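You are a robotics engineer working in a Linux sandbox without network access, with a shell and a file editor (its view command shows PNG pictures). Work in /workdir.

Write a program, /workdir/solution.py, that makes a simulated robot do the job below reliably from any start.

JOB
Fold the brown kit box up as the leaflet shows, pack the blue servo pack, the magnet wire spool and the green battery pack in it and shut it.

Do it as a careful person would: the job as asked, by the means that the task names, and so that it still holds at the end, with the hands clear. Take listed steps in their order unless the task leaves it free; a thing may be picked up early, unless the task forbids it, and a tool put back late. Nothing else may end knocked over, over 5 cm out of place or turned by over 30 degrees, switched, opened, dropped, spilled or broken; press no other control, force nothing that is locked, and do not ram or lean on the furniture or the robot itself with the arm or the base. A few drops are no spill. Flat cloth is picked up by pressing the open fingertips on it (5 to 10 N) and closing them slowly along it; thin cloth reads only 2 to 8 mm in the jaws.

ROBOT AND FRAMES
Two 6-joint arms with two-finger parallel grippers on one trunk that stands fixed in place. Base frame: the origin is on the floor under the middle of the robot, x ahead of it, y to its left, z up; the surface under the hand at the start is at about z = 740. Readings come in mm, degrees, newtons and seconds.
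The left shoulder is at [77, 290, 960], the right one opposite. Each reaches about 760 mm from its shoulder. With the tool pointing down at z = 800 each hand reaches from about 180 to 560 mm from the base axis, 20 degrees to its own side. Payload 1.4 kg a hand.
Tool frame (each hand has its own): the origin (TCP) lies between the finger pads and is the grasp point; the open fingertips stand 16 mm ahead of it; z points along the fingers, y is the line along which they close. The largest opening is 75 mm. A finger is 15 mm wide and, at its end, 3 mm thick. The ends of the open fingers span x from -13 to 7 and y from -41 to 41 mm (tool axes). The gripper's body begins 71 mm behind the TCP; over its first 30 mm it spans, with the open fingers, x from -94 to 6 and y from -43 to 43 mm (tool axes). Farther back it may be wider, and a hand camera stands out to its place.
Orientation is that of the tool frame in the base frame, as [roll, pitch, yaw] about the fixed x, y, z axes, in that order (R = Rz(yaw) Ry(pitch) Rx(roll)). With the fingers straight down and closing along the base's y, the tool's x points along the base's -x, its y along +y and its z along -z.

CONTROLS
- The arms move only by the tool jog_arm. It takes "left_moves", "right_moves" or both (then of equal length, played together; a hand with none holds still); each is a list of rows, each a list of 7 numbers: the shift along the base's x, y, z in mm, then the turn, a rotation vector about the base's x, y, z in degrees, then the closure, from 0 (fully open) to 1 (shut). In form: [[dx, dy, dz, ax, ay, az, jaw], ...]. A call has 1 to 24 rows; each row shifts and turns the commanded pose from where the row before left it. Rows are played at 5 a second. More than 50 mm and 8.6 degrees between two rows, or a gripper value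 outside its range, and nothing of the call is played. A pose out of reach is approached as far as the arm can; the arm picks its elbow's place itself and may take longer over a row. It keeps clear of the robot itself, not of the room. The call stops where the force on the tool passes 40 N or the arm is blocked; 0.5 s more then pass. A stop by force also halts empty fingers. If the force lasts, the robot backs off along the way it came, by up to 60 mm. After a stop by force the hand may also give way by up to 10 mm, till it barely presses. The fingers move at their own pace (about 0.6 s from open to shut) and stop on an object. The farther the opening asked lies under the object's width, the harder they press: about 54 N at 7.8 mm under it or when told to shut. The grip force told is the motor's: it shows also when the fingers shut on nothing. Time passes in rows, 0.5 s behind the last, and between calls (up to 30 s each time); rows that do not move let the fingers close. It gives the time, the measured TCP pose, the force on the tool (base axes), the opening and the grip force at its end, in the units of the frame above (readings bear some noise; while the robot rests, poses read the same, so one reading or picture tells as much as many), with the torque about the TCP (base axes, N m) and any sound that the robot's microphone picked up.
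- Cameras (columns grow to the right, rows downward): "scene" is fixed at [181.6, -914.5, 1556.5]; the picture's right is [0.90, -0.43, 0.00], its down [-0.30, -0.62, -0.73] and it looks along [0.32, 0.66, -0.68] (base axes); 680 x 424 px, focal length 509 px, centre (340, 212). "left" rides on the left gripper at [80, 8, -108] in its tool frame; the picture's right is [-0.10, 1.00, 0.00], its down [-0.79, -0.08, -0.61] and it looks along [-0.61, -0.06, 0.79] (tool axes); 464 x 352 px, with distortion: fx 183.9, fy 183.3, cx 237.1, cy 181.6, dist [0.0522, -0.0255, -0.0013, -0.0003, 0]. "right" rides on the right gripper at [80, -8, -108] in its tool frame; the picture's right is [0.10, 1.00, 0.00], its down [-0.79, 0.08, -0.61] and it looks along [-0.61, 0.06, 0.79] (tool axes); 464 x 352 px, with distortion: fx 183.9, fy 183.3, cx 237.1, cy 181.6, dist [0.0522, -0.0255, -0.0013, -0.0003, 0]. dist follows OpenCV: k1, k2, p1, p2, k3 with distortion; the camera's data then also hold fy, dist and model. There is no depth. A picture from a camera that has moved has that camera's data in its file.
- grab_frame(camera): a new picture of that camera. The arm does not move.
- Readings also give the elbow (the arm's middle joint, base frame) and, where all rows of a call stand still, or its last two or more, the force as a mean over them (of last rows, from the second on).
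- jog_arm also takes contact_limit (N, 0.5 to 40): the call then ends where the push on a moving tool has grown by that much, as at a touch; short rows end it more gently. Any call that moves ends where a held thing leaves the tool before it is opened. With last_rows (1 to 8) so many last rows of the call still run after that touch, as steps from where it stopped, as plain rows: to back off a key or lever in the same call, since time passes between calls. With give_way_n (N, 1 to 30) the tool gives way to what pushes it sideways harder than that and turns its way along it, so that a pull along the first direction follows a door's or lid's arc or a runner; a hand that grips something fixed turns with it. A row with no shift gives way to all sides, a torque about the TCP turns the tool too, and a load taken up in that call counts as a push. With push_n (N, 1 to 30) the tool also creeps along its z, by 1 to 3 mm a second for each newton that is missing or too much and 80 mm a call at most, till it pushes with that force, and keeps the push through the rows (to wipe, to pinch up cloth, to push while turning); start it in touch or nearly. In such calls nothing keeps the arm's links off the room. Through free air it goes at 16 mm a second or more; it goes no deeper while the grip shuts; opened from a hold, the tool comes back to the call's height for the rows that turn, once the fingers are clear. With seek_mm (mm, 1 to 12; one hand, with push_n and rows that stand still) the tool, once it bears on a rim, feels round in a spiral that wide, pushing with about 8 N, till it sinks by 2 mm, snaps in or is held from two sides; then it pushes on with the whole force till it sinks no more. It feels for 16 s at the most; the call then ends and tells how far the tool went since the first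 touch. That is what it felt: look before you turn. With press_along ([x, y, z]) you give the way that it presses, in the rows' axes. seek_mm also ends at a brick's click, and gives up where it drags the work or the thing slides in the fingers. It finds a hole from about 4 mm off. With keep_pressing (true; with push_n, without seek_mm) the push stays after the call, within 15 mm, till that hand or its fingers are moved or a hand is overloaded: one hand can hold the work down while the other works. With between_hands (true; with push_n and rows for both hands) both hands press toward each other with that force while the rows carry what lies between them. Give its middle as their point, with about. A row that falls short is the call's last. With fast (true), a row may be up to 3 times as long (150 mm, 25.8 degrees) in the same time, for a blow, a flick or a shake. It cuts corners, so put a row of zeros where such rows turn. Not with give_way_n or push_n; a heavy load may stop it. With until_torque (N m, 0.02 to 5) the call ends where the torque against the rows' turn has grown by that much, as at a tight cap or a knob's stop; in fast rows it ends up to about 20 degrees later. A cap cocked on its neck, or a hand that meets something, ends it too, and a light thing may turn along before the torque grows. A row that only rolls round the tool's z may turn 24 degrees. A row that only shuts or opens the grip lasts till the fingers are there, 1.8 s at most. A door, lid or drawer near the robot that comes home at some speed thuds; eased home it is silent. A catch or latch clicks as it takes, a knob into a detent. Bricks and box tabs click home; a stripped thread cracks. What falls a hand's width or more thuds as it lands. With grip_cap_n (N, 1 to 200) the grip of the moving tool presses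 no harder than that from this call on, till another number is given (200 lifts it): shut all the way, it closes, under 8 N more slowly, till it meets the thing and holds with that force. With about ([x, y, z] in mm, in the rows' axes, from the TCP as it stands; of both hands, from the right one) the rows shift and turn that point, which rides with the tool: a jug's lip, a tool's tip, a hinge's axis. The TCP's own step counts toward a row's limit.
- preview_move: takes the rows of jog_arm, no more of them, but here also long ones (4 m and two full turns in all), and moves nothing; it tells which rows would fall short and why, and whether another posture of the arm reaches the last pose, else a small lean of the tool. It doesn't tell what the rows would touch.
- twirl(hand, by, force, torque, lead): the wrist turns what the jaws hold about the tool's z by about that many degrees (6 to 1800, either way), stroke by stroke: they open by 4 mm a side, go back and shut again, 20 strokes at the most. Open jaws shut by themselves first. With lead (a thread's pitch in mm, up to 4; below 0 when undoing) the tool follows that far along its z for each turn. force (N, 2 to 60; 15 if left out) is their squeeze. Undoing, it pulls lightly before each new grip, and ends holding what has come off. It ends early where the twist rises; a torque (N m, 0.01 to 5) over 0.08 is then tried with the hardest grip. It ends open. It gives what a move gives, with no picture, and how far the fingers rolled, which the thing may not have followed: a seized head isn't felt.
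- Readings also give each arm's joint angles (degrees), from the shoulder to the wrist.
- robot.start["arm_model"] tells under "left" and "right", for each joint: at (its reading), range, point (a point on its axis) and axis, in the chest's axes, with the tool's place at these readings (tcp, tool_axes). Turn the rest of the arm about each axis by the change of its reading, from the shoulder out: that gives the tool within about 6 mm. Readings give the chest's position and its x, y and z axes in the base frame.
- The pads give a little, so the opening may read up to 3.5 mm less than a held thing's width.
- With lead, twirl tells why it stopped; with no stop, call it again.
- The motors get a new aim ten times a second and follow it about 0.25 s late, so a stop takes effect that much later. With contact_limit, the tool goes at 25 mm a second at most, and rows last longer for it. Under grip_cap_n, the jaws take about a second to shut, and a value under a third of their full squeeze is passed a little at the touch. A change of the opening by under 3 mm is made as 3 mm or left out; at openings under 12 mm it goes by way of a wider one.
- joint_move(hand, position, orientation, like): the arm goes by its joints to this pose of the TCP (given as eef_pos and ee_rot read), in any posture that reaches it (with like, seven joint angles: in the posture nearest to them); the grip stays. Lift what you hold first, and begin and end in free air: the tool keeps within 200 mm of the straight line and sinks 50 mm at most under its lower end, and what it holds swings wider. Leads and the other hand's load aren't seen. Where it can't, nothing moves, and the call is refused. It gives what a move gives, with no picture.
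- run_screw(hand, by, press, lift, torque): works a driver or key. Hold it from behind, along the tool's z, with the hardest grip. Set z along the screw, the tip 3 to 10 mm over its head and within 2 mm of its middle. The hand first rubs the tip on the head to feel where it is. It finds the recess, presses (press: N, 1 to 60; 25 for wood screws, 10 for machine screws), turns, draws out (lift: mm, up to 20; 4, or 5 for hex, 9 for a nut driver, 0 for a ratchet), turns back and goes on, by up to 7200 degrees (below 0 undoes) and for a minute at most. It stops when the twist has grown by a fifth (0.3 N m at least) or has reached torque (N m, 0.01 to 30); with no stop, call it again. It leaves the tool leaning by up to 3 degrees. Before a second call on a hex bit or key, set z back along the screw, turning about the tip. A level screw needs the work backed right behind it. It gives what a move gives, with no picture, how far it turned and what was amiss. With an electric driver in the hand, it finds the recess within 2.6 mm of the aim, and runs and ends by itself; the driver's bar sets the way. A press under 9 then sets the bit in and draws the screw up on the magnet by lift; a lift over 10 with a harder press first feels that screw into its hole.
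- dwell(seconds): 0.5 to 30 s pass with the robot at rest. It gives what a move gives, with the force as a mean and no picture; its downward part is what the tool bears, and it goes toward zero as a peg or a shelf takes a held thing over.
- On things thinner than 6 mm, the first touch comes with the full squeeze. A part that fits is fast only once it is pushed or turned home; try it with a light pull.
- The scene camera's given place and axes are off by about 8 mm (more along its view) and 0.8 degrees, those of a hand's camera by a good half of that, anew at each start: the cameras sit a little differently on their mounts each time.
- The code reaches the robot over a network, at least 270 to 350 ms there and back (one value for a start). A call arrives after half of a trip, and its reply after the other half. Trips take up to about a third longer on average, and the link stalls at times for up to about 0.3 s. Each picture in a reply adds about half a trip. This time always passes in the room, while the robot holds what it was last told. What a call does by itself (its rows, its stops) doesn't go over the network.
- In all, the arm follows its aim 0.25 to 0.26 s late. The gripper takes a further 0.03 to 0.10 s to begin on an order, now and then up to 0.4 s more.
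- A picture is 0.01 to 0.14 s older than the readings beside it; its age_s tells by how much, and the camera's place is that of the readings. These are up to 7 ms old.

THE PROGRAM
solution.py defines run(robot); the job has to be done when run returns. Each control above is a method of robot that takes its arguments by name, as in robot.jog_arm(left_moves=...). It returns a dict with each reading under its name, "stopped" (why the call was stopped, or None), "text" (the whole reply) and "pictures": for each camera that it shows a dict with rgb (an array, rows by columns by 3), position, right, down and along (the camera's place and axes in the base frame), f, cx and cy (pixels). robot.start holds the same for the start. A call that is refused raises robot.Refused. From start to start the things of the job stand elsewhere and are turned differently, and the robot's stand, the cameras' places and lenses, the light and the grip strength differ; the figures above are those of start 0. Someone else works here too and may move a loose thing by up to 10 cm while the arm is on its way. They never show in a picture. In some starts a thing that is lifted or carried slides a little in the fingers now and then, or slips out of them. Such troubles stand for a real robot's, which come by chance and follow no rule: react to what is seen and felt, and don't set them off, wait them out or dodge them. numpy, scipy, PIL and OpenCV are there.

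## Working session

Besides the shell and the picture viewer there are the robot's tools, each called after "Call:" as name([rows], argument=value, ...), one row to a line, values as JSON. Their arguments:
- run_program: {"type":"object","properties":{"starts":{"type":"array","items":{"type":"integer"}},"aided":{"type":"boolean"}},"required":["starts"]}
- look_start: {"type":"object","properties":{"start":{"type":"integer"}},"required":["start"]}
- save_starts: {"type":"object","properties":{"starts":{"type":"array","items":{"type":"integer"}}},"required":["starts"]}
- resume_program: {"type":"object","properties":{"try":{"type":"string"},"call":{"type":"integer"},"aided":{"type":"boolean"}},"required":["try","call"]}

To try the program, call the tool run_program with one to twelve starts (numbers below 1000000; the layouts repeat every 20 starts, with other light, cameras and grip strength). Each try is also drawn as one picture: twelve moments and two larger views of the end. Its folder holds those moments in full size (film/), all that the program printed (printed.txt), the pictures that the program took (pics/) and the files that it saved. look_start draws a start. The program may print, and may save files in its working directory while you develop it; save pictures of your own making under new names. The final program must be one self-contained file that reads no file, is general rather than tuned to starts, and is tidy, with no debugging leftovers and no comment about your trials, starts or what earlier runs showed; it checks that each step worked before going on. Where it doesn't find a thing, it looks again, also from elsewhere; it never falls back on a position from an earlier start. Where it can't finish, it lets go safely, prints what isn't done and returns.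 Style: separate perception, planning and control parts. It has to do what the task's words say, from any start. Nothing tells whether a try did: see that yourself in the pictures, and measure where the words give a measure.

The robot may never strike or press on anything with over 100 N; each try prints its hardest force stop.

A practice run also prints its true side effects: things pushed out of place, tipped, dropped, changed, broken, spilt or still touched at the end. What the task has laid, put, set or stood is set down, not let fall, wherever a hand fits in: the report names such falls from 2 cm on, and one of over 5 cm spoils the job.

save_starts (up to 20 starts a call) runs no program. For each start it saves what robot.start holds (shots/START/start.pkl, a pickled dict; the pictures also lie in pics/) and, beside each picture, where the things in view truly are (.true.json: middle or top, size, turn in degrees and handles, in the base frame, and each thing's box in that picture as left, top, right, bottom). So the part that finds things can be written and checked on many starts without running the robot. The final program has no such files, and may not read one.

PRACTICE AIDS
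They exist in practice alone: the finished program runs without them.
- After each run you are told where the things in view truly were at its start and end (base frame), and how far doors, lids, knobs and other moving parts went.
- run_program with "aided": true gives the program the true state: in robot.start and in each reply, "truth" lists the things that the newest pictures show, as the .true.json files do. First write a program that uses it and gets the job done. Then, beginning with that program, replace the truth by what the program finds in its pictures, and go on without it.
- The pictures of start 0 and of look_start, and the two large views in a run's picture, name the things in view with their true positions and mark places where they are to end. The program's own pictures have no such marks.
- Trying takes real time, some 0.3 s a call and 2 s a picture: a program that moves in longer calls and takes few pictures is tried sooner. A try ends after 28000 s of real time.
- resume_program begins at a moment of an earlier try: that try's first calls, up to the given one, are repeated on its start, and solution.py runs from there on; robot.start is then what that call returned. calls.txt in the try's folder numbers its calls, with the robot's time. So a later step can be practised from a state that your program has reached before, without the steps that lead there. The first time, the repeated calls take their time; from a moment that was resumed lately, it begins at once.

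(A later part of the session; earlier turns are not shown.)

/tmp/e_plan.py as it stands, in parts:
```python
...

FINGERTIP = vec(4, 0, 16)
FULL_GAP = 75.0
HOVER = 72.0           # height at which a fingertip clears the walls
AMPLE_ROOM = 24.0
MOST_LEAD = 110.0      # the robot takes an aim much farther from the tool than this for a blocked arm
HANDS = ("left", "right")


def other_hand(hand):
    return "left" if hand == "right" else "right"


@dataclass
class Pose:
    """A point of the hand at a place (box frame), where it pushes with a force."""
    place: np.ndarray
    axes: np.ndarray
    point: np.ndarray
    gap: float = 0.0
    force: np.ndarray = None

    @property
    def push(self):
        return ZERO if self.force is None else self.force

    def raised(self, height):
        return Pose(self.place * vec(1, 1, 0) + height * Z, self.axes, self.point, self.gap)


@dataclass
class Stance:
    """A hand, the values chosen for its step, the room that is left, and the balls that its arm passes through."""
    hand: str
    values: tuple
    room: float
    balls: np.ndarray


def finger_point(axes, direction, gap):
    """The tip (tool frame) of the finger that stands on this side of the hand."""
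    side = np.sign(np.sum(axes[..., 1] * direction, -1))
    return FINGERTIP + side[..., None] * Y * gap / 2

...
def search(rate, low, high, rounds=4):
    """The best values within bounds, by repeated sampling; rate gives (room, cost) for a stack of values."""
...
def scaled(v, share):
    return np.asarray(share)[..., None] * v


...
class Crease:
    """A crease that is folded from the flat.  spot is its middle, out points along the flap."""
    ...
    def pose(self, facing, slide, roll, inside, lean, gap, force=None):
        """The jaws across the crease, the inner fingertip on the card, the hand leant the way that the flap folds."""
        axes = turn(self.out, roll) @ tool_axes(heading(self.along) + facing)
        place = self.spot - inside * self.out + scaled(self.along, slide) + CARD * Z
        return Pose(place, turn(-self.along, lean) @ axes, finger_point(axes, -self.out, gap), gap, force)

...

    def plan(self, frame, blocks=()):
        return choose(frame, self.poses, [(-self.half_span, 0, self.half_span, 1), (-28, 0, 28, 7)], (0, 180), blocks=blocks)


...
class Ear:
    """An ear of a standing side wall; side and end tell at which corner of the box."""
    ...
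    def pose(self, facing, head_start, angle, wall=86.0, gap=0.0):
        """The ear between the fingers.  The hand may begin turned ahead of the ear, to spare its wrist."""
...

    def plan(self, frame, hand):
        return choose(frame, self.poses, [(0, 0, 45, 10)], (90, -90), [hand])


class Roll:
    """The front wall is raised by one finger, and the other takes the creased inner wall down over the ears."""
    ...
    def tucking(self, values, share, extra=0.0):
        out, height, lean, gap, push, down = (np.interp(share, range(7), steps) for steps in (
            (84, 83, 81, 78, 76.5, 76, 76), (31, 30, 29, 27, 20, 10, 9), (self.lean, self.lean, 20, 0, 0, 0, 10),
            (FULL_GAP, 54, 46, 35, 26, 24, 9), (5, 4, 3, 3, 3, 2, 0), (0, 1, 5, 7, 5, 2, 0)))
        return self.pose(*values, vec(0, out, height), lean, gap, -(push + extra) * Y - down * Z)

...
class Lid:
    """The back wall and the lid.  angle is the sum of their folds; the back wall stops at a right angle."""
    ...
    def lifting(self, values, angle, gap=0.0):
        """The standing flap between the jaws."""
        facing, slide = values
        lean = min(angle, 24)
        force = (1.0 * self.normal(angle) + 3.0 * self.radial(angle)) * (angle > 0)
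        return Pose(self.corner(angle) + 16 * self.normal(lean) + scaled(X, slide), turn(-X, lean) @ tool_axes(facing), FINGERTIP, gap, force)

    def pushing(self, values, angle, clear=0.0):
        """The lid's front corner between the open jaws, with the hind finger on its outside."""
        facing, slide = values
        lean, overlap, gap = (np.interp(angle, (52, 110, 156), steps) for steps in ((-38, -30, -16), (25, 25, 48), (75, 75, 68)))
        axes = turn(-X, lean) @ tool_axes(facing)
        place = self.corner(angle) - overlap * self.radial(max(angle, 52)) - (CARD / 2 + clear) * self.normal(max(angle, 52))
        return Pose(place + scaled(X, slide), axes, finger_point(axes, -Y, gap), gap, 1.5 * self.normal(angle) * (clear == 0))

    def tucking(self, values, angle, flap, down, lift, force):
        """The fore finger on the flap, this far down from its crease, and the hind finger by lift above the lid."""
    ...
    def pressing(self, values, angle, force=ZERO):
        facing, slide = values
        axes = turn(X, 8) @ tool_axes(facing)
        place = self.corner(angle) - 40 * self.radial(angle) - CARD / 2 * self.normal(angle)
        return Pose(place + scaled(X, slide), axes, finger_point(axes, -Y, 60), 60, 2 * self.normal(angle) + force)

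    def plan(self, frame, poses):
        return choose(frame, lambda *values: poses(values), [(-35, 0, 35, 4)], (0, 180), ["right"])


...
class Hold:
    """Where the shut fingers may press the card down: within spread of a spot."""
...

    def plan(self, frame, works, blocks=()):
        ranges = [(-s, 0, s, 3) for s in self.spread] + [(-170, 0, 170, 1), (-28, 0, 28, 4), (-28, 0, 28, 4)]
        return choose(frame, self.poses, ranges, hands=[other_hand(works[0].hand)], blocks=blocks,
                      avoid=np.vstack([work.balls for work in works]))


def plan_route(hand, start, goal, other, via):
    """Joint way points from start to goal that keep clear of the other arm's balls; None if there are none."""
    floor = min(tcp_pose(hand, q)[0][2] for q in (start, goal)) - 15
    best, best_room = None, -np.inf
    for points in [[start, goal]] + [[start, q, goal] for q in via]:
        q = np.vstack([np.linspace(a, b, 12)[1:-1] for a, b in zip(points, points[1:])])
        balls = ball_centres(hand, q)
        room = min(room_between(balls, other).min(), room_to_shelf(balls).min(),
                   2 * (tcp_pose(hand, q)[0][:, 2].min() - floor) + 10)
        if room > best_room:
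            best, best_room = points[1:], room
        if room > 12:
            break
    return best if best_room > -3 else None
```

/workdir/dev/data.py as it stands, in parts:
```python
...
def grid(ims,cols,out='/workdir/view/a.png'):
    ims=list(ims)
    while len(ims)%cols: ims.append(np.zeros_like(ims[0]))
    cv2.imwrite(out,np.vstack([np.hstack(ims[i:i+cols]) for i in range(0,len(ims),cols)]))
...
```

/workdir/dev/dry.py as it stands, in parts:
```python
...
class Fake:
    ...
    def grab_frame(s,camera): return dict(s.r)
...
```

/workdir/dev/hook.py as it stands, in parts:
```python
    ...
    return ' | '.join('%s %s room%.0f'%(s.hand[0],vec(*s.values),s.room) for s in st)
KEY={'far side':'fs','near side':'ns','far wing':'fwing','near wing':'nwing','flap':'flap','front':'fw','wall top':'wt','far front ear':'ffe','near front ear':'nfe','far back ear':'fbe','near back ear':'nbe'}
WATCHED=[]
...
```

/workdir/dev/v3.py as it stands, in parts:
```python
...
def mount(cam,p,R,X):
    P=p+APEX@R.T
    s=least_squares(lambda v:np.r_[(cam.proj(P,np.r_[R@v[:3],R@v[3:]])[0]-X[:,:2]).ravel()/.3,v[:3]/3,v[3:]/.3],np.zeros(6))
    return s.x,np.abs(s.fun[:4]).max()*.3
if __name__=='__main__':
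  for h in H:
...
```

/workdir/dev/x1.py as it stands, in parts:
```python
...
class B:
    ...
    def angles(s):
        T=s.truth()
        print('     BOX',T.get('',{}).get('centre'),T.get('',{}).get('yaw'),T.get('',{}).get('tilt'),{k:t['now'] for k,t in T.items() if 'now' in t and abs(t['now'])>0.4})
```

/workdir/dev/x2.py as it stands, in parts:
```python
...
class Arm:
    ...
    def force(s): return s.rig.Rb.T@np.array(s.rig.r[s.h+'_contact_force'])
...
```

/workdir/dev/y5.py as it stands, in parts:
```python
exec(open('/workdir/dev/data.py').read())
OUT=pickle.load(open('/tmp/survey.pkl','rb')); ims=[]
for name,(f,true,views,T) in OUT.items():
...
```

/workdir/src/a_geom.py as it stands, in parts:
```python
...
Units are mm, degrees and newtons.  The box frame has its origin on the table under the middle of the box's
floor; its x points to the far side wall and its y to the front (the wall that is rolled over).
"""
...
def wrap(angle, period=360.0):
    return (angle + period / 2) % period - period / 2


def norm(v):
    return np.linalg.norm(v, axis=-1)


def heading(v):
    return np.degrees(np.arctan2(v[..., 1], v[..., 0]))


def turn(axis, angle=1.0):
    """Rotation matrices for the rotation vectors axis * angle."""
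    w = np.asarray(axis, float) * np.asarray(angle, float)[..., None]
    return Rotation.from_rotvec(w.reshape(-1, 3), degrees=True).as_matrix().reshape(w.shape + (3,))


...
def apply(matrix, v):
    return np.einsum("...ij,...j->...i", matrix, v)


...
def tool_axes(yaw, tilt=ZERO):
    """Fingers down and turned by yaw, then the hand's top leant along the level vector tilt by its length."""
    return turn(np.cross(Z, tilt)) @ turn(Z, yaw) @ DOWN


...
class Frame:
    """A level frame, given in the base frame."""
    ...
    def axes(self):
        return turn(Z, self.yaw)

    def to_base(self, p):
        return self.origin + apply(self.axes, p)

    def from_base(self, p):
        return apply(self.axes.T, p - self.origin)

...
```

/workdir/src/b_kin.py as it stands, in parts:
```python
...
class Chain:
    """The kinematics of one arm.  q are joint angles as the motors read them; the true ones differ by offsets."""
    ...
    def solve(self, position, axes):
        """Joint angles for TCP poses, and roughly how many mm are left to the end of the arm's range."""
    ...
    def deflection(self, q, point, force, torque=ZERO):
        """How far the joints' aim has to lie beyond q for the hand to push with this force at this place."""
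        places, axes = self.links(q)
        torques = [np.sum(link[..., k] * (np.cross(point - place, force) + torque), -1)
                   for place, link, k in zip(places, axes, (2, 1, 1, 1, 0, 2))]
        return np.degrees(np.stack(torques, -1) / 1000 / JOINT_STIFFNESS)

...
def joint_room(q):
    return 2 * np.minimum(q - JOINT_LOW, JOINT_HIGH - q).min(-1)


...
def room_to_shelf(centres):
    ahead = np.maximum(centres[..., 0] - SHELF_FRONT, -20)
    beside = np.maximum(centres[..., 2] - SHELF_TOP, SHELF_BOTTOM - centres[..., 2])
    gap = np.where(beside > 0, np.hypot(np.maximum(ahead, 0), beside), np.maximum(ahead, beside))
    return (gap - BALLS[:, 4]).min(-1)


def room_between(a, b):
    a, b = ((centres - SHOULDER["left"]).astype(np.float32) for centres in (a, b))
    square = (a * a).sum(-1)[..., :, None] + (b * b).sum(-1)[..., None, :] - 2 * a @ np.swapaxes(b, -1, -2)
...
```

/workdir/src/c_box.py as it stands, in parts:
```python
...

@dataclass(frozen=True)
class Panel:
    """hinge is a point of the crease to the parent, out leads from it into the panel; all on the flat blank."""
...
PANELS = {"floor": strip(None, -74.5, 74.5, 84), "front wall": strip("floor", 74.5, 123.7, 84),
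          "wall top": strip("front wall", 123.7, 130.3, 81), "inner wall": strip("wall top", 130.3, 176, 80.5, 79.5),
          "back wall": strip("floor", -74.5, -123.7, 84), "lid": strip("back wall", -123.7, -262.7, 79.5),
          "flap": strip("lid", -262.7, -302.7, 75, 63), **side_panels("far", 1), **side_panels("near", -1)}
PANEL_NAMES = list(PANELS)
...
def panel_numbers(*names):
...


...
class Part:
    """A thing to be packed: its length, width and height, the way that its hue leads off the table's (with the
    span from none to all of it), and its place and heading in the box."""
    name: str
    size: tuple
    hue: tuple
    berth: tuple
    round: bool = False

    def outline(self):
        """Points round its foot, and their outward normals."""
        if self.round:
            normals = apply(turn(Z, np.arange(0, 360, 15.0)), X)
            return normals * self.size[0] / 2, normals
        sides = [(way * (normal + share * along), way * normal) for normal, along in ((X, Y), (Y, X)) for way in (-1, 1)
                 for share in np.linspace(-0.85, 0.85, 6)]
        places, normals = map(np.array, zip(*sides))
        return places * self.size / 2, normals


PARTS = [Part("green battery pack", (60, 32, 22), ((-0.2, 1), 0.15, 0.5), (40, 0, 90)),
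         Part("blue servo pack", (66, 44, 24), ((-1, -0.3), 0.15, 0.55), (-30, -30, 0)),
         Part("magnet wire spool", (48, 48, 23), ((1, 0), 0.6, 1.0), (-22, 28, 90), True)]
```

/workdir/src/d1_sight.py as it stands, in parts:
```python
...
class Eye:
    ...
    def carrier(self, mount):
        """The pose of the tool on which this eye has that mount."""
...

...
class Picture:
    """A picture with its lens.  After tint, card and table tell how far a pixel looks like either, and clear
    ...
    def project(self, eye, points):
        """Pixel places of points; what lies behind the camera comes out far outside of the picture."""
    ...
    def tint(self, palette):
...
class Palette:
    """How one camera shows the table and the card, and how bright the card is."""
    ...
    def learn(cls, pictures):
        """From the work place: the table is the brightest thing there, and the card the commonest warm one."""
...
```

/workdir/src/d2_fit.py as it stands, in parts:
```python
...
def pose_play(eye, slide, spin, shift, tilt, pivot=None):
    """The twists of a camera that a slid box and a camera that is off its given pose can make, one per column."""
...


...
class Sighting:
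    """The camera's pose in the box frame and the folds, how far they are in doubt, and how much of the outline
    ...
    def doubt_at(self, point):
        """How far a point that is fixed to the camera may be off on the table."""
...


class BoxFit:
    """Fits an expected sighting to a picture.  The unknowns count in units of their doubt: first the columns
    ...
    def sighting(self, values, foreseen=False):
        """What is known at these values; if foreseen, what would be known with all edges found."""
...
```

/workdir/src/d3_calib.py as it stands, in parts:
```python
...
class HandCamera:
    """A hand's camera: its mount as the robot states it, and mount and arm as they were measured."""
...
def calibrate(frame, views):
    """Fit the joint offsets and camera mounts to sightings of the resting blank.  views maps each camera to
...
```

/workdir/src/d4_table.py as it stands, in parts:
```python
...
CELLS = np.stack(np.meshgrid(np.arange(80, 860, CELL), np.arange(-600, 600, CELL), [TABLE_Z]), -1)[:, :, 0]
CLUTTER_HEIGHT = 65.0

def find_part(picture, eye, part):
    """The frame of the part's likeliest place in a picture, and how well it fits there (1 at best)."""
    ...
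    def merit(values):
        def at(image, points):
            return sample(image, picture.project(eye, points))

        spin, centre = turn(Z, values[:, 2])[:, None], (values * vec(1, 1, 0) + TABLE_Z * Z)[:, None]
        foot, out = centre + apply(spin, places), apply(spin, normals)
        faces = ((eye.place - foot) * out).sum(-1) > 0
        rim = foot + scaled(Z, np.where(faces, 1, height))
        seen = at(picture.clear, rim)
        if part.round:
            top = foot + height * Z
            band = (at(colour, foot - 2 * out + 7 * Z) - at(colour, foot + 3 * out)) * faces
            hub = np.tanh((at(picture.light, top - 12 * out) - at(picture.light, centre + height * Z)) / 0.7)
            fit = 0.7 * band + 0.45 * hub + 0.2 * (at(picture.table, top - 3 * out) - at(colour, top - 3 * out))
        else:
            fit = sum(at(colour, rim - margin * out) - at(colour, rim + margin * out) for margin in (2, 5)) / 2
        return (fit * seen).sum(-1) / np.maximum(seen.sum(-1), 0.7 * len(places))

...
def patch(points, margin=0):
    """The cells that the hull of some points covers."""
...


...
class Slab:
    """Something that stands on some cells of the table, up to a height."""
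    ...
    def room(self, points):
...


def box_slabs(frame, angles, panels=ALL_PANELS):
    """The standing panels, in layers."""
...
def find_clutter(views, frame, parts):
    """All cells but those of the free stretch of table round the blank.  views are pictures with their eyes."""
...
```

View /workdir/view/a.png

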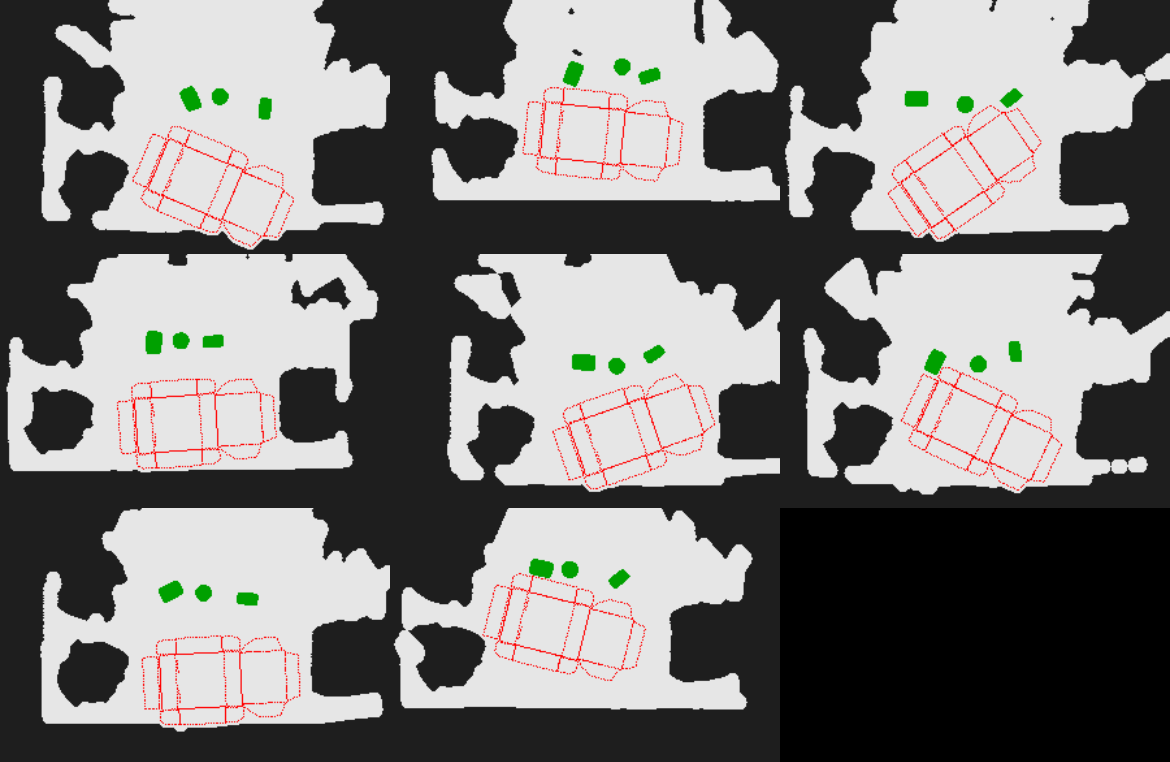

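```bash
cd /workdir; cat > dev/y6.py <<'E'
exec(open('/workdir/dev/data.py').read())
from dataclasses import replace
OUT=pickle.load(open('/tmp/survey.pkl','rb')); ims=[]
g=PARTS[0]
for part in (g,replace(g,size=(57,29,20)),replace(g,size=(55,27,20)),replace(g,size=(57,29,21),hue=((-.2,1),.1,.4)),replace(g,size=(60,32,22),hue=((-.2,1),.1,.4)),replace(g,size=(60,32,22),hue=((-.3,1),.05,.35))):
  R=[]
  for name,(f,true,views,T) in OUT.items():
    V=[(p,s.eye.to_base(true)) for cam,seen in views for p,s in seen if s.good][7:9]; t=T[part.name]
    for p,e in V:
        fr,m=find_part(p,e,part); R.append([m*100,norm(fr.origin[:2]-t['centre'][:2]),abs(wrap(fr.yaw-t['yaw'],180))])
        if part is g:
            px=p.project(e,fr.origin[None]+10*Z)[0]; im=cv2.resize(cv2.getRectSubPix(p.rgb[...,::-1].clip(0,255).astype(np.uint8),(60,60),tuple(px)),None,fx=2.5,fy=2.5); 
            for z in (0,22):
              for q in p.project(e,fr.to_base(part.outline()[0]+z*Z)): cv2.circle(im,tuple(np.round((q-px+30)*2.5).astype(int).tolist()),1,(0,0,255),-1)
            ims.append(im[::-1,::-1])
  print(part.size,part.hue,np.median(R,0),np.min(R,0)[0],np.max(R,0)[1:])
grid(ims,8)
E
python dev/y6.py
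```

```text
(60, 32, 22) ((-0.2, 1), 0.15, 0.5) [50.3  5.3  1.1] 30.169057846069336 [25.3 81.8]
(57, 29, 20) ((-0.2, 1), 0.15, 0.5) [77.   3.5  1.7] 28.99520492553711 [28.5 87.1]
(55, 27, 20) ((-0.2, 1), 0.15, 0.5) [84.8  3.   1.1] 33.87947082519531 [12.9 38.9]
(57, 29, 21) ((-0.2, 1), 0.1, 0.4) [81.9  2.7  1.4] 33.21061706542969 [23.9 81.6]
(60, 32, 22) ((-0.2, 1), 0.1, 0.4) [58.   3.8  2.1] 33.96858215332031 [24.3 85.4]
(60, 32, 22) ((-0.3, 1), 0.05, 0.35) [65.3  2.2  2.1] 35.27070999145508 [24.4 86.8]
```

View /workdir/view/a.png

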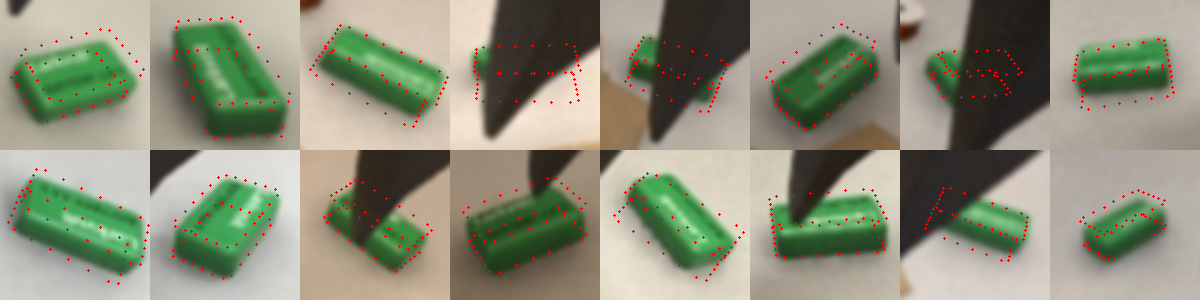

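```bash
cd /workdir; python - <<'E'
s=open('src/c_box.py').read()
s=s.replace('''    round: bool = False

    def outline(self):
        """Points round its foot, and their outward normals."""''','''    round: bool = False
    bevel: float = 0.0

    def outline(self):
        """Points round its foot, and their outward normals."""''')
s=s.replace('((-0.2, 1), 0.15, 0.5), (40, 0, 90))','((-0.2, 1), 0.1, 0.4), (40, 0, 90), bevel=1.5)')
s=s.replace('''        return places * self.size / 2, normals
''','''        return places * self.size / 2, normals

    def span(self, facing):
        """Its width between jaws that are turned to it by this angle."""
        return self.size[0] if facing % 180 else self.size[1]
''')
open('src/c_box.py','w').write(s)
s=open('src/d4_table.py').read()
s=s.replace("rim = foot + scaled(Z, np.where(faces, 1, height))","rim = foot - part.bevel * out + scaled(Z, np.where(faces, 1, height - part.bevel))")
open('src/d4_table.py','w').write(s)
E
cat > src/d5_watch.py <<'E'


# =====================================================================================================
# Perception: what is known of the work place
# =====================================================================================================

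class Watch:
    """Keeps the box's frame and folds, the parts' places and the clutter up to date from pictures."""

    def __init__(self, robot):
        self.robot = robot
        self.cameras = {hand: HandCamera(hand, robot.start) for hand in HANDS}
        self.chains = {hand: camera.chain for hand, camera in self.cameras.items()}
        self.palettes, self.latest, self.places = {}, {}, {}
        self.frame, self.drift, self.clutter = BASE, 0.0, []
        self.angles, self.doubts = np.zeros((2, len(PANELS)))

    def grab(self, camera):
        return Picture(self.robot.grab_frame(camera=camera)["pictures"][camera])

    def angle(self, panel):
        return self.angles[PANEL_NAMES.index(panel)]

    def sure_of(self, panels):
        return (self.doubts[panel_numbers(*panels)] < KNOWN).all()

    def expect(self, panel, angle=None, doubt=3.0):
        """A panel was handled: it should now stand at this angle, or about where it stood."""
        number = PANEL_NAMES.index(panel)
        self.angles[number] = self.angles[number] if angle is None else angle
        self.doubts[number] = doubt if angle is not None else max(doubt, self.doubts[number])

    def slabs(self, box=True, without=None):
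        parts = [Slab(patch(place.to_base(part.outline()[0]), 4), part.size[2] + place.origin[2] - TABLE_Z)
                 for part, place in self.places.items() if part is not without]
        return self.clutter + parts + (box_slabs(self.frame, self.angles) if box else [])

    def guess_frame(self, pictures):
        """A first frame for the flat blank, from a picture of the scene camera."""
        picture = pictures[-1].tint(Palette.learn(pictures))
        eye = picture.eye.from_base(Frame(vec(380, 30, TABLE_Z), 0.0))
        seen = BoxFit(picture, Sighting(eye, pose_play(eye, 60, 17, 6, 0.6), self.angles, self.doubts)).solve(6000)
        spin = picture.eye.axes @ seen.eye.axes.T
        ray = spin @ -seen.eye.place
        return Frame(picture.eye.place + ray * (TABLE_Z - picture.eye.place[2]) / ray[2], heading(spin @ X)), seen.good

    def survey(self, scene, pictures):
        """Measure the arms and map the table from each hand's pictures; tells whether that came out well."""
        frame, found = self.guess_frame(scene)
        views = {self.cameras[hand]: [] for hand in pictures}
        for camera, seen in views.items():
            self.palettes[camera.hand] = Palette.learn(pictures[camera.hand])
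            for picture in pictures[camera.hand]:
                self.latest[camera.hand] = picture.tint(self.palettes[camera.hand])
                eye = picture.eye.from_base(frame)
                play = pose_play(eye, *((15, 1.5) if found else (60, 15)), 10, 4, eye.place + 60 * Z)
                seen.append((picture, BoxFit(picture, Sighting(eye, play, self.angles, self.doubts)).solve(2500 if found else 8000)))
            if sum(sighting.good for _, sighting in seen) < 3:
                return False
        self.frame, misfit = calibrate(frame, views)
        eyes = [(picture, sighting.eye.to_base(self.frame)) for seen in views.values() for picture, sighting in seen if sighting.good]
        for part in PARTS:
            place, fit = max((find_part(picture, eye, part) for picture, eye in eyes), key=lambda find: find[1])
            if fit > PART_FOUND:
                self.places[part] = place
        self.clutter = [find_clutter(eyes, self.frame, self.places.values())]
        return misfit < 1.5

    def box_fit(self, picture, eye, drift):
        eye = eye.from_base(self.frame)
        return BoxFit(picture, Sighting(eye, pose_play(eye, drift, drift / 3, 3.5, 0.8), self.angles, self.doubts))

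    def foresee(self, hand, position, axes):
        """What a picture from this pose of the hand would leave in doubt."""
        fit = self.box_fit(self.latest[hand], self.cameras[hand].mount.on(position, axes), max(self.drift, 8))
        return fit.sighting(fit.start, foreseen=True)

    def see_box(self, hand):
        """Look for the box with a hand's camera.  Gives the box's frame as that arm has to take it for work
        under its fingers, or None if the picture doesn't tell."""
        camera = self.cameras[hand]
        picture = self.latest[hand] = self.grab(hand).tint(self.palettes[hand])
        seen = self.box_fit(picture, camera.eye(picture), self.drift + 2).solve(600 + int(40 * self.drift))
        if seen.match < 0.8:
            moved = self.box_fit(picture, camera.eye(picture), 55).solve(5000)
            seen = moved if moved.match > 0.75 and moved.support > 1.3 * seen.support + 8 else seen
        (position, axes), (own_position, own_axes) = camera.tool(picture), seen.eye.carrier(camera.mount)
        spin = axes @ own_axes.T
        spot = (position + axes @ FINGERTIP) * vec(1, 1, 0) + TABLE_Z * Z
        own_spot = own_position + spin.T @ (spot - position)
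        if not seen.good or seen.doubt_at(own_spot) > 4:
            return None
        yaw = heading(spin @ X)
        self.frame = Frame((position - spin @ own_position) * vec(1, 1, 0) + TABLE_Z * Z, yaw)
        self.angles, self.doubts = seen.angles, np.where(self.doubts > 0, np.maximum(seen.doubts, 2), 0)
        self.drift = min(self.drift, seen.doubt_at(ZERO))
        return Frame(spot - turn(Z, yaw) @ own_spot, yaw)

    def see_parts(self, hand):
        """Look for the parts with a hand's camera; gives those that it shows well."""
        picture = self.latest[hand] = self.grab(hand).tint(self.palettes[hand])
        eye = self.cameras[hand].eye(picture)
        finds = {part: find_part(picture, eye, part) for part in PARTS}
        found = {part: place for part, (place, fit) in finds.items() if fit > PART_FOUND and norm(place.origin - eye.place) < 480}
        self.places.update(found)
        return found
E
sed -i 's/^CLUTTER_HEIGHT = 65.0/CLUTTER_HEIGHT = 65.0\nPART_FOUND = 0.55/' src/d4_table.py
python - <<'E'
s=open('/tmp/e_plan.py').read()
a=s.index('FINGERTIP = vec'); b=s.index('@dataclass(frozen=True)\nclass Crease')
head='''HOVER = 72.0           # height at which a fingertip clears the walls
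AMPLE_ROOM = 24.0
MOST_LEAD = 110.0      # the robot takes an aim much farther from the tool than this for a blocked arm
REST = {"left": (vec(290, 345, 925), tool_axes(0)), "right": (vec(290, -345, 925), tool_axes(0))}


def other_hand(hand):
    return "left" if hand == "right" else "right"


@dataclass
class Site:
    """The arms, the frame in which poses are given, and what is in the way."""
    chains: dict
    frame: Frame
    slabs: list


@dataclass
class Pose:
    """A point of the hand at a place, where it pushes with a force."""
    place: np.ndarray
    axes: np.ndarray
    point: np.ndarray
    gap: float = 0.0
    force: np.ndarray = None

    @property
    def push(self):
        return ZERO if self.force is None else self.force

    def raised(self, height):
        return Pose(self.place * vec(1, 1, 0) + height * Z, self.axes, self.point, self.gap)

    def tool(self, frame):
        """The TCP's pose in the base frame."""
        return frame.to_base(self.place - apply(self.axes, self.point)), frame.axes @ self.axes

    def carried(self, old, new):
        """This pose of the old frame, given in the new one."""
        return Pose(new.from_base(old.to_base(self.place)), new.axes.T @ old.axes @ self.axes, self.point, self.gap, self.force)


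@dataclass
class Stance:
    """A hand, the values chosen for its step, the room that is left, and the balls that its arm passes through."""
    hand: str
    values: tuple
    room: float
    balls: np.ndarray


def finger_point(axes, direction, gap):
    """The tip (tool frame) of the finger that stands on this side of the hand."""
    side = np.sign(np.sum(axes[..., 1] * direction, -1))
    return FINGERTIP + side[..., None] * Y * gap / 2


def finger_outline(gap):
    """Points on the wedge-shaped fingers, in the tool frame; the first two are their tips."""
    return vec(*[FINGERTIP + side * (gap / 2 + 2) * Y for side in (-1, 1)],
               *[(7 - share * 1.15 * h, side * (gap / 2 + back * (3 + 0.36 * h)), 16 - h)
                 for h in (14, 28, 42, 56, 70, 85) for share in (0, 0.5, 1) for side in (-1, 1) for back in (0, 1)])


def room_to_slabs(slabs, position, axes, outline, balls):
    """Clearance of an arm, and of points that its hand carries, from the slabs and from the table."""
    points = np.concatenate([position[..., None, :] + outline @ np.swapaxes(axes, -1, -2), balls[..., BEHIND_FINGERS, :]], -2)
    radii = np.r_[np.zeros(len(outline)), BALLS[BEHIND_FINGERS, 4]]
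    rooms = [(slab.room(points) - radii).min(-1) for slab in slabs]
    return np.min(rooms + [(points[..., 2] - radii - TABLE_Z)[..., 2:].min(-1)], 0)


def assess(site, hand, pose):
    """The room that a pose leaves, and the balls that outline the arm as it is aimed and as it stands."""
    chain, (position, axes) = site.chains[hand], pose.tool(site.frame)
    q, reach = chain.solve(position, axes)
    aim = q + chain.deflection(q, site.frame.to_base(pose.place), apply(site.frame.axes, pose.push))
    balls = chain.balls(np.stack([aim, q]))
    lead = norm(chain.tcp(aim)[0] - position)
    rooms = [reach + 10, joint_room(aim), *room_to_shelf(balls), AMPLE_ROOM + (MOST_LEAD - 15 - lead) / 4,
             12 + 2 * room_to_slabs(site.slabs, position, axes, finger_outline(pose.gap), balls[1])]
    return np.min(rooms, 0), balls


def choose(site, poses, ranges, kinds=(0,), hands=HANDS, avoid=None):
    """The stance with the most room.  poses(kind, *values) lists the poses of the step; each value has a range
    (least, best, most, the room that it is worth to stay at the best)."""
    low, best, high, worth = vec(*ranges).T

    def rate(hand, kind, values):
        rooms, balls = zip(*[assess(site, hand, pose) for pose in poses(kind, *values.T)])
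        if avoid is not None:
            rooms += tuple(room_between(own, other[:, None]).min(0) for own in balls for other in avoid)
        return np.min(rooms, 0)

    def merit(hand, kind, values):
        cost = (worth * ((values - best) / np.maximum(high - best, best - low)) ** 2).sum(-1)
        return np.minimum(rate(hand, kind, values), AMPLE_ROOM) - cost

    options = [(*search(lambda values: merit(hand, kind, values), low, high, 20 + 20 * len(low)), hand, kind)
               for hand in hands for kind in kinds]
    found, _, hand, kind = max(options, key=lambda option: option[1])
    values = (kind, *map(np.asarray, found))
    return Stance(hand, values, rate(hand, kind, found[None])[0], np.array([assess(site, hand, pose)[1] for pose in poses(*values)]))


'''
s=s[:a]+head+s[b:]
s=s.replace('''    def plan(self, frame, blocks=()):
        return choose(frame, self.poses, [(-self.half_span, 0, self.half_span, 1), (-28, 0, 28, 7)], (0, 180), blocks=blocks)''','''    def plan(self, site):
        return choose(site, self.poses, [(-self.half_span, 0, self.half_span, 1), (-28, 0, 28, 7)], (0, 180))''')
s=s.replace('''    def plan(self, frame, hand):
        return choose(frame, self.poses, [(0, 0, 45, 10)], (90, -90), [hand])''','''    def plan(self, site):
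        return choose(site, self.poses, [(0, 0, 45, 10)], (90, -90), ["left" if self.end > 0 else "right"])''')
s=s.replace('''    def plan(self, frame, blocks=()):
        return choose(frame, self.poses, [(-10, 0, 10, 4), (-20, 0, 20, 10)], (0, 180), blocks=blocks)''','''    def plan(self, site):
        return choose(site, self.poses, [(-10, 0, 10, 4), (-20, 0, 20, 10)], (0, 180))''')
s=s.replace('''    def plan(self, frame, poses):
        return choose(frame, lambda *values: poses(values), [(-35, 0, 35, 4)], (0, 180), ["right"])
''','''    def plan_raising(self, site):
        def poses(*values):
            return [self.lifting(values, 0), self.lifting(values, 52), self.pushing(values, 20, 15), self.pushing(values, 108)]

        return choose(site, poses, [(-35, 0, 35, 4)], (0, 180), ["right"])

    def plan_shutting(self, site):
        def poses(*values):
            return [self.pushing(values, 42, 15), self.pushing(values, 110), self.tucking(values, 159, 100, 33, 0, -2 * Y), self.pressing(values, 180)]

        return choose(site, poses, [(-35, 0, 35, 4)], (0, 180))
''')
a=s.index('@dataclass(frozen=True)\nclass Part'); b=s.index('@dataclass(frozen=True)\nclass Hold')
s=s[:a]+s[b:]
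s=s.replace('''    def plan(self, frame, works, blocks=()):''','''    def plan(self, site, works):''').replace('''        return choose(frame, self.poses, ranges, hands=[other_hand(works[0].hand)], blocks=blocks,
                      avoid=np.vstack([work.balls for work in works]))''','''        return choose(site, self.poses, ranges, hands=[other_hand(works[0].hand)], avoid=np.vstack([work.balls for work in works]))''')
s=s[:s.index('def plan_route')].rstrip()+'\n'
open('src/e_plan.py','w').write(s)
E
cat > dev/y7.py <<'E'
exec(open('/workdir/dev/data.py').read())
FAR_SIDE = Crease("far side", vec(84, 0, 0), X, 49.5, 45, 149, 8, 26)
NEAR_SIDE = Crease("near side", vec(-84, 0, 0), -X, 49.5, 45, 149, 8, 26)
FAR_WING = Crease("far wing", vec(79.5, -208, 0), X, 41.5, 18, 172, 8, 16)
NEAR_WING = Crease("near wing", vec(-79.5, -208, 0), -X, 41.5, 18, 172, 8, 16)
FLAP = Crease("flap", vec(0, -262.7, 0), -Y, 40, 35, 168, 8, 16)
TOP = Crease("wall top", vec(0, 123.7, 0), Y, 52.3, 12, 155, 6, 14)
EARS = [Ear("far front ear", 1, 1), Ear("near front ear", -1, 1), Ear("far back ear", 1, -1), Ear("near back ear", -1, -1)]
ch={h:Chain(h) for h in HANDS}
def A(**k):
    a=np.zeros(15)
    for n,v in k.items():
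        for i,m in enumerate(PANEL_NAMES):
            if n.replace('_',' ') in m: a[i]=v
    return a
def row(x,y,yaw):
    f=Frame(vec(x,y,740),yaw); s=Site(ch,f,[]); B=lambda a:Site(ch,f,box_slabs(f,a))
    r=[c.plan(s) for c in (FAR_SIDE,NEAR_SIDE)]; e=[x.plan(s) for x in EARS]
    r+=[e[0],e[1],Hold(vec(0,-165,0),(35,30),12).plan(B(A(side=85)),e[:2]),e[2],e[3],Hold(vec(0,130,0),(40,25),12).plan(B(A(side=85,front_ear=88)),e[2:]),TOP.plan(s)]
    ro=Roll().plan(s); r+=[ro,Hold(vec(0,-30,0),(25,12),20).plan(B(A(side=85,ear=88)),[ro])]+[c.plan(s) for c in (FLAP,FAR_WING,NEAR_WING)]
    l=Lid().plan_raising(s); r+=[l,Hold(vec(0,10,0),(35,25),10).plan(B(A(side=89,ear=88,front_wall=90,top=85,inner=95)),[l]),Lid().plan_shutting(s)]
    print('%3d %4d %3d '%(x,y,yaw)+' '.join('%s%3.0f'%(t.hand[0],min(t.room,24)) for t in r),flush=True)
print('               fs   ns  ffe  nfe hold  fbe  nbe hold  top roll hold flap  fwg  nwg lid1 hold lid2')
if __name__=='__main__':
  for a in eval(sys.argv[1]): row(*a)
E
(time python dev/y7.py "[(x,y,0) for x in (320,350,380,410) for y in (-40,0,40,80,120)]" > /tmp/a1.txt) 2>&1 | grep real & python dev/y7.py "[(x,y,w) for x in (350,380) for w in (-15,15) for y in (-40,0,40,80)]" > /tmp/a2.txt; wait; cat /tmp/a1.txt; tail -n +2 /tmp/a2.txt
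```

```text
real	0m42.818s
               fs   ns  ffe  nfe hold  fbe  nbe hold  top roll hold flap  fwg  nwg lid1 hold lid2
320  -40   0 r 19 r-10 l 24 l 19 r 24 r 24 r 19 l 24 r 14 l 24 r 19 r 24 r 17 r  3 r 24 l 11 r 17
320    0   0 r 19 l-10 l 24 l 19 r 24 r 24 r 19 l 24 l 24 l 24 r 19 r 24 r 19 r  2 r 23 l 11 r -3
320   40   0 l 19 l-10 l 24 l 19 r 24 r 24 r 19 l 24 l 24 l 24 r 18 r 24 r 20 r  2 r 15 l 14 r-33
320   80   0 l 20 l-10 l 24 l 19 r 24 r 19 r 19 l 24 l 24 l 24 r 16 r 24 r 20 r  3 r  6 l 11 r-37
320  120   0 l 20 l-10 l 24 l 19 r 24 r 12 r 19 l 24 l 24 l 24 r 18 r 24 r 20 r  3 r -5 l 14 r-42
350  -40   0 r 17 r 15 l 24 l 24 r 24 r 24 r 24 l 24 l 22 l 24 r 19 r 24 r 15 r 24 r 24 l 19 r  9
350    0   0 l 15 l 13 l 24 l 24 r 24 r 24 r 24 l 24 l 24 l 24 r 19 r 24 r 16 r 24 r 21 l 11 r-19
350   40   0 l 17 l 15 l 24 l 24 r 24 r 24 r 24 l 24 l 24 l 24 r 18 r 24 r 17 r 24 r 12 l 15 r-33
350   80   0 l 17 l 18 l 24 l 24 r 24 r 23 r 24 l 24 l 24 l 24 r 18 r 24 r 18 r 23 r  2 l 13 r-51
350  120   0 l 17 l 19 l 24 l 24 r 24 r -5 r 24 l 24 l 24 l 24 r 14 r 24 r 18 r 22 r -9 l 15 r-51
380  -40   0 r 14 r 22 l 24 l 24 r 24 r 24 r 24 l 24 l 22 l 24 r 20 r 24 r 13 r 19 r 24 l 17 r -2
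380    0   0 l 10 r 22 l 24 l 24 r 24 r 24 r 24 l 24 l 23 l 24 r 19 r 24 r 14 r 20 r 18 l 11 r-30
380   40   0 l 13 l 22 l 24 l 24 r 24 r 24 r 24 l 24 l 24 l 24 r 17 r 24 r 15 r 20 r  8 l 14 r-35
380   80   0 l 15 l 22 l 24 l 24 r 24 r  2 r 24 l 24 l 24 l 24 r 18 r 24 r 15 r 21 r -2 l 15 r-67
380  120   0 l 15 l 22 l 24 l 24 r 24 r-14 r 24 l 24 l 24 l 24 r 17 r 24 r 15 r 21 r-17 l 14 r-58
410  -40   0 r  7 r 16 l -7 l 24 r 24 r 24 r 24 l 24 l 22 l 24 r 21 r 24 r 11 r  7 r 22 l 11 r-27
410    0   0 l  4 l 15 l 22 l 24 r 24 r 22 r 24 l 24 l 23 l 24 r 15 r 24 r 12 r  9 r 13 l 12 r-30
410   40   0 l  7 l 16 l 24 l 24 r 24 r -7 r 24 l 24 l 24 l 24 r 20 r 24 r 12 r 10 r  3 l 16 r-52
410   80   0 l 10 l 16 l 24 l 24 r 24 r-14 r 24 l 24 l 24 l 24 r 17 r 24 r 13 r 10 r-10 l 17 r-84
410  120   0 l 12 l 14 l 24 l 24 r 24 r-37 r 24 l 24 l 24 l 24 r 17 r 23 r 10 r  6 r-31 l 16 r-69
350  -40 -15 r 21 r 24 l 23 l 24 r 24 r 22 r 17 l 24 l 24 l 24 r 17 r 24 r 23 r -3 r 20 l 10 r -5
350    0 -15 r 21 r 24 l 24 l 24 r 24 r 12 r 17 l 24 l 24 l 24 r 17 r 24 r 23 r -3 r 13 l 12 r-36
350   40 -15 r 19 r 24 l 24 l 24 r 24 r  3 r 17 l 24 l 24 l 24 r 19 r 24 r 24 r -3 r  6 l  8 r-37
350   80 -15 r 16 r 23 l 24 l 24 r 24 r -5 r  9 l 24 l 24 l 24 r 20 r 24 r 24 r -3 r -3 l 12 r-39
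350  -40  15 l 18 l 24 l  3 l 17 r 24 r 24 r 24 l 24 r 18 l 24 r 18 r 24 r 10 r  7 r 24 l 18 r 24
350    0  15 l 21 l 24 l 12 l 17 r 24 r 24 r 24 l 24 r 12 l 24 r 19 r 24 r  8 r -0 r 24 l 17 r  6
350   40  15 l 21 l 24 l 22 l 17 r 24 r 23 r 24 l 24 l 24 l 24 r 16 r 24 r  9 r -1 r 21 l  9 r-26
350   80  15 l 22 l 24 l 24 l 17 r 24 r -7 r 24 l 24 l 24 l 24 r 19 r 24 r  9 l 15 r  9 l 11 r-35
380  -40 -15 r 19 r 24 l -8 l 24 r 24 r 24 r 24 l 24 l 24 l 24 r 17 r 24 r 21 r 23 r 17 l 12 r-27
380    0 -15 r 17 r 24 l 20 l 24 r 24 r 16 r 24 l 24 l 24 l 24 r 16 r 24 r 22 r 23 r 10 l 10 r-35
380   40 -15 r 15 r 23 l 24 l 24 r 24 r  7 r 24 l 24 l 24 l 24 r 20 r 24 r 23 r 22 r  2 l 11 r-39
380   80 -15 r 11 r 23 l 24 l 24 r 24 r -1 r 18 l 24 l 24 l 24 r 16 r 24 r 23 r 21 r -8 l 13 r-51
380  -40  15 l 15 l 24 l  7 l 24 r 24 r 24 r 24 l 24 r 16 l 24 r 19 r 24 r  8 r -6 r 24 l 18 r 19
380    0  15 l 17 l 24 l 16 l 24 r 24 r 20 r 24 l 24 l 16 l 24 r 20 r 24 r  6 r-18 r 24 l 10 r -8
380   40  15 l 19 l 24 l 24 l 24 r 24 r -8 r 24 l 24 l 23 l 24 r 20 r 24 r  7 r-18 r 16 l 10 r-26
380   80  15 l 19 l 24 l 24 l 24 r 24 r-18 r 24 l 24 l 24 l 24 r 20 r 24 r  5 l-10 r  2 l 11 r-49
```

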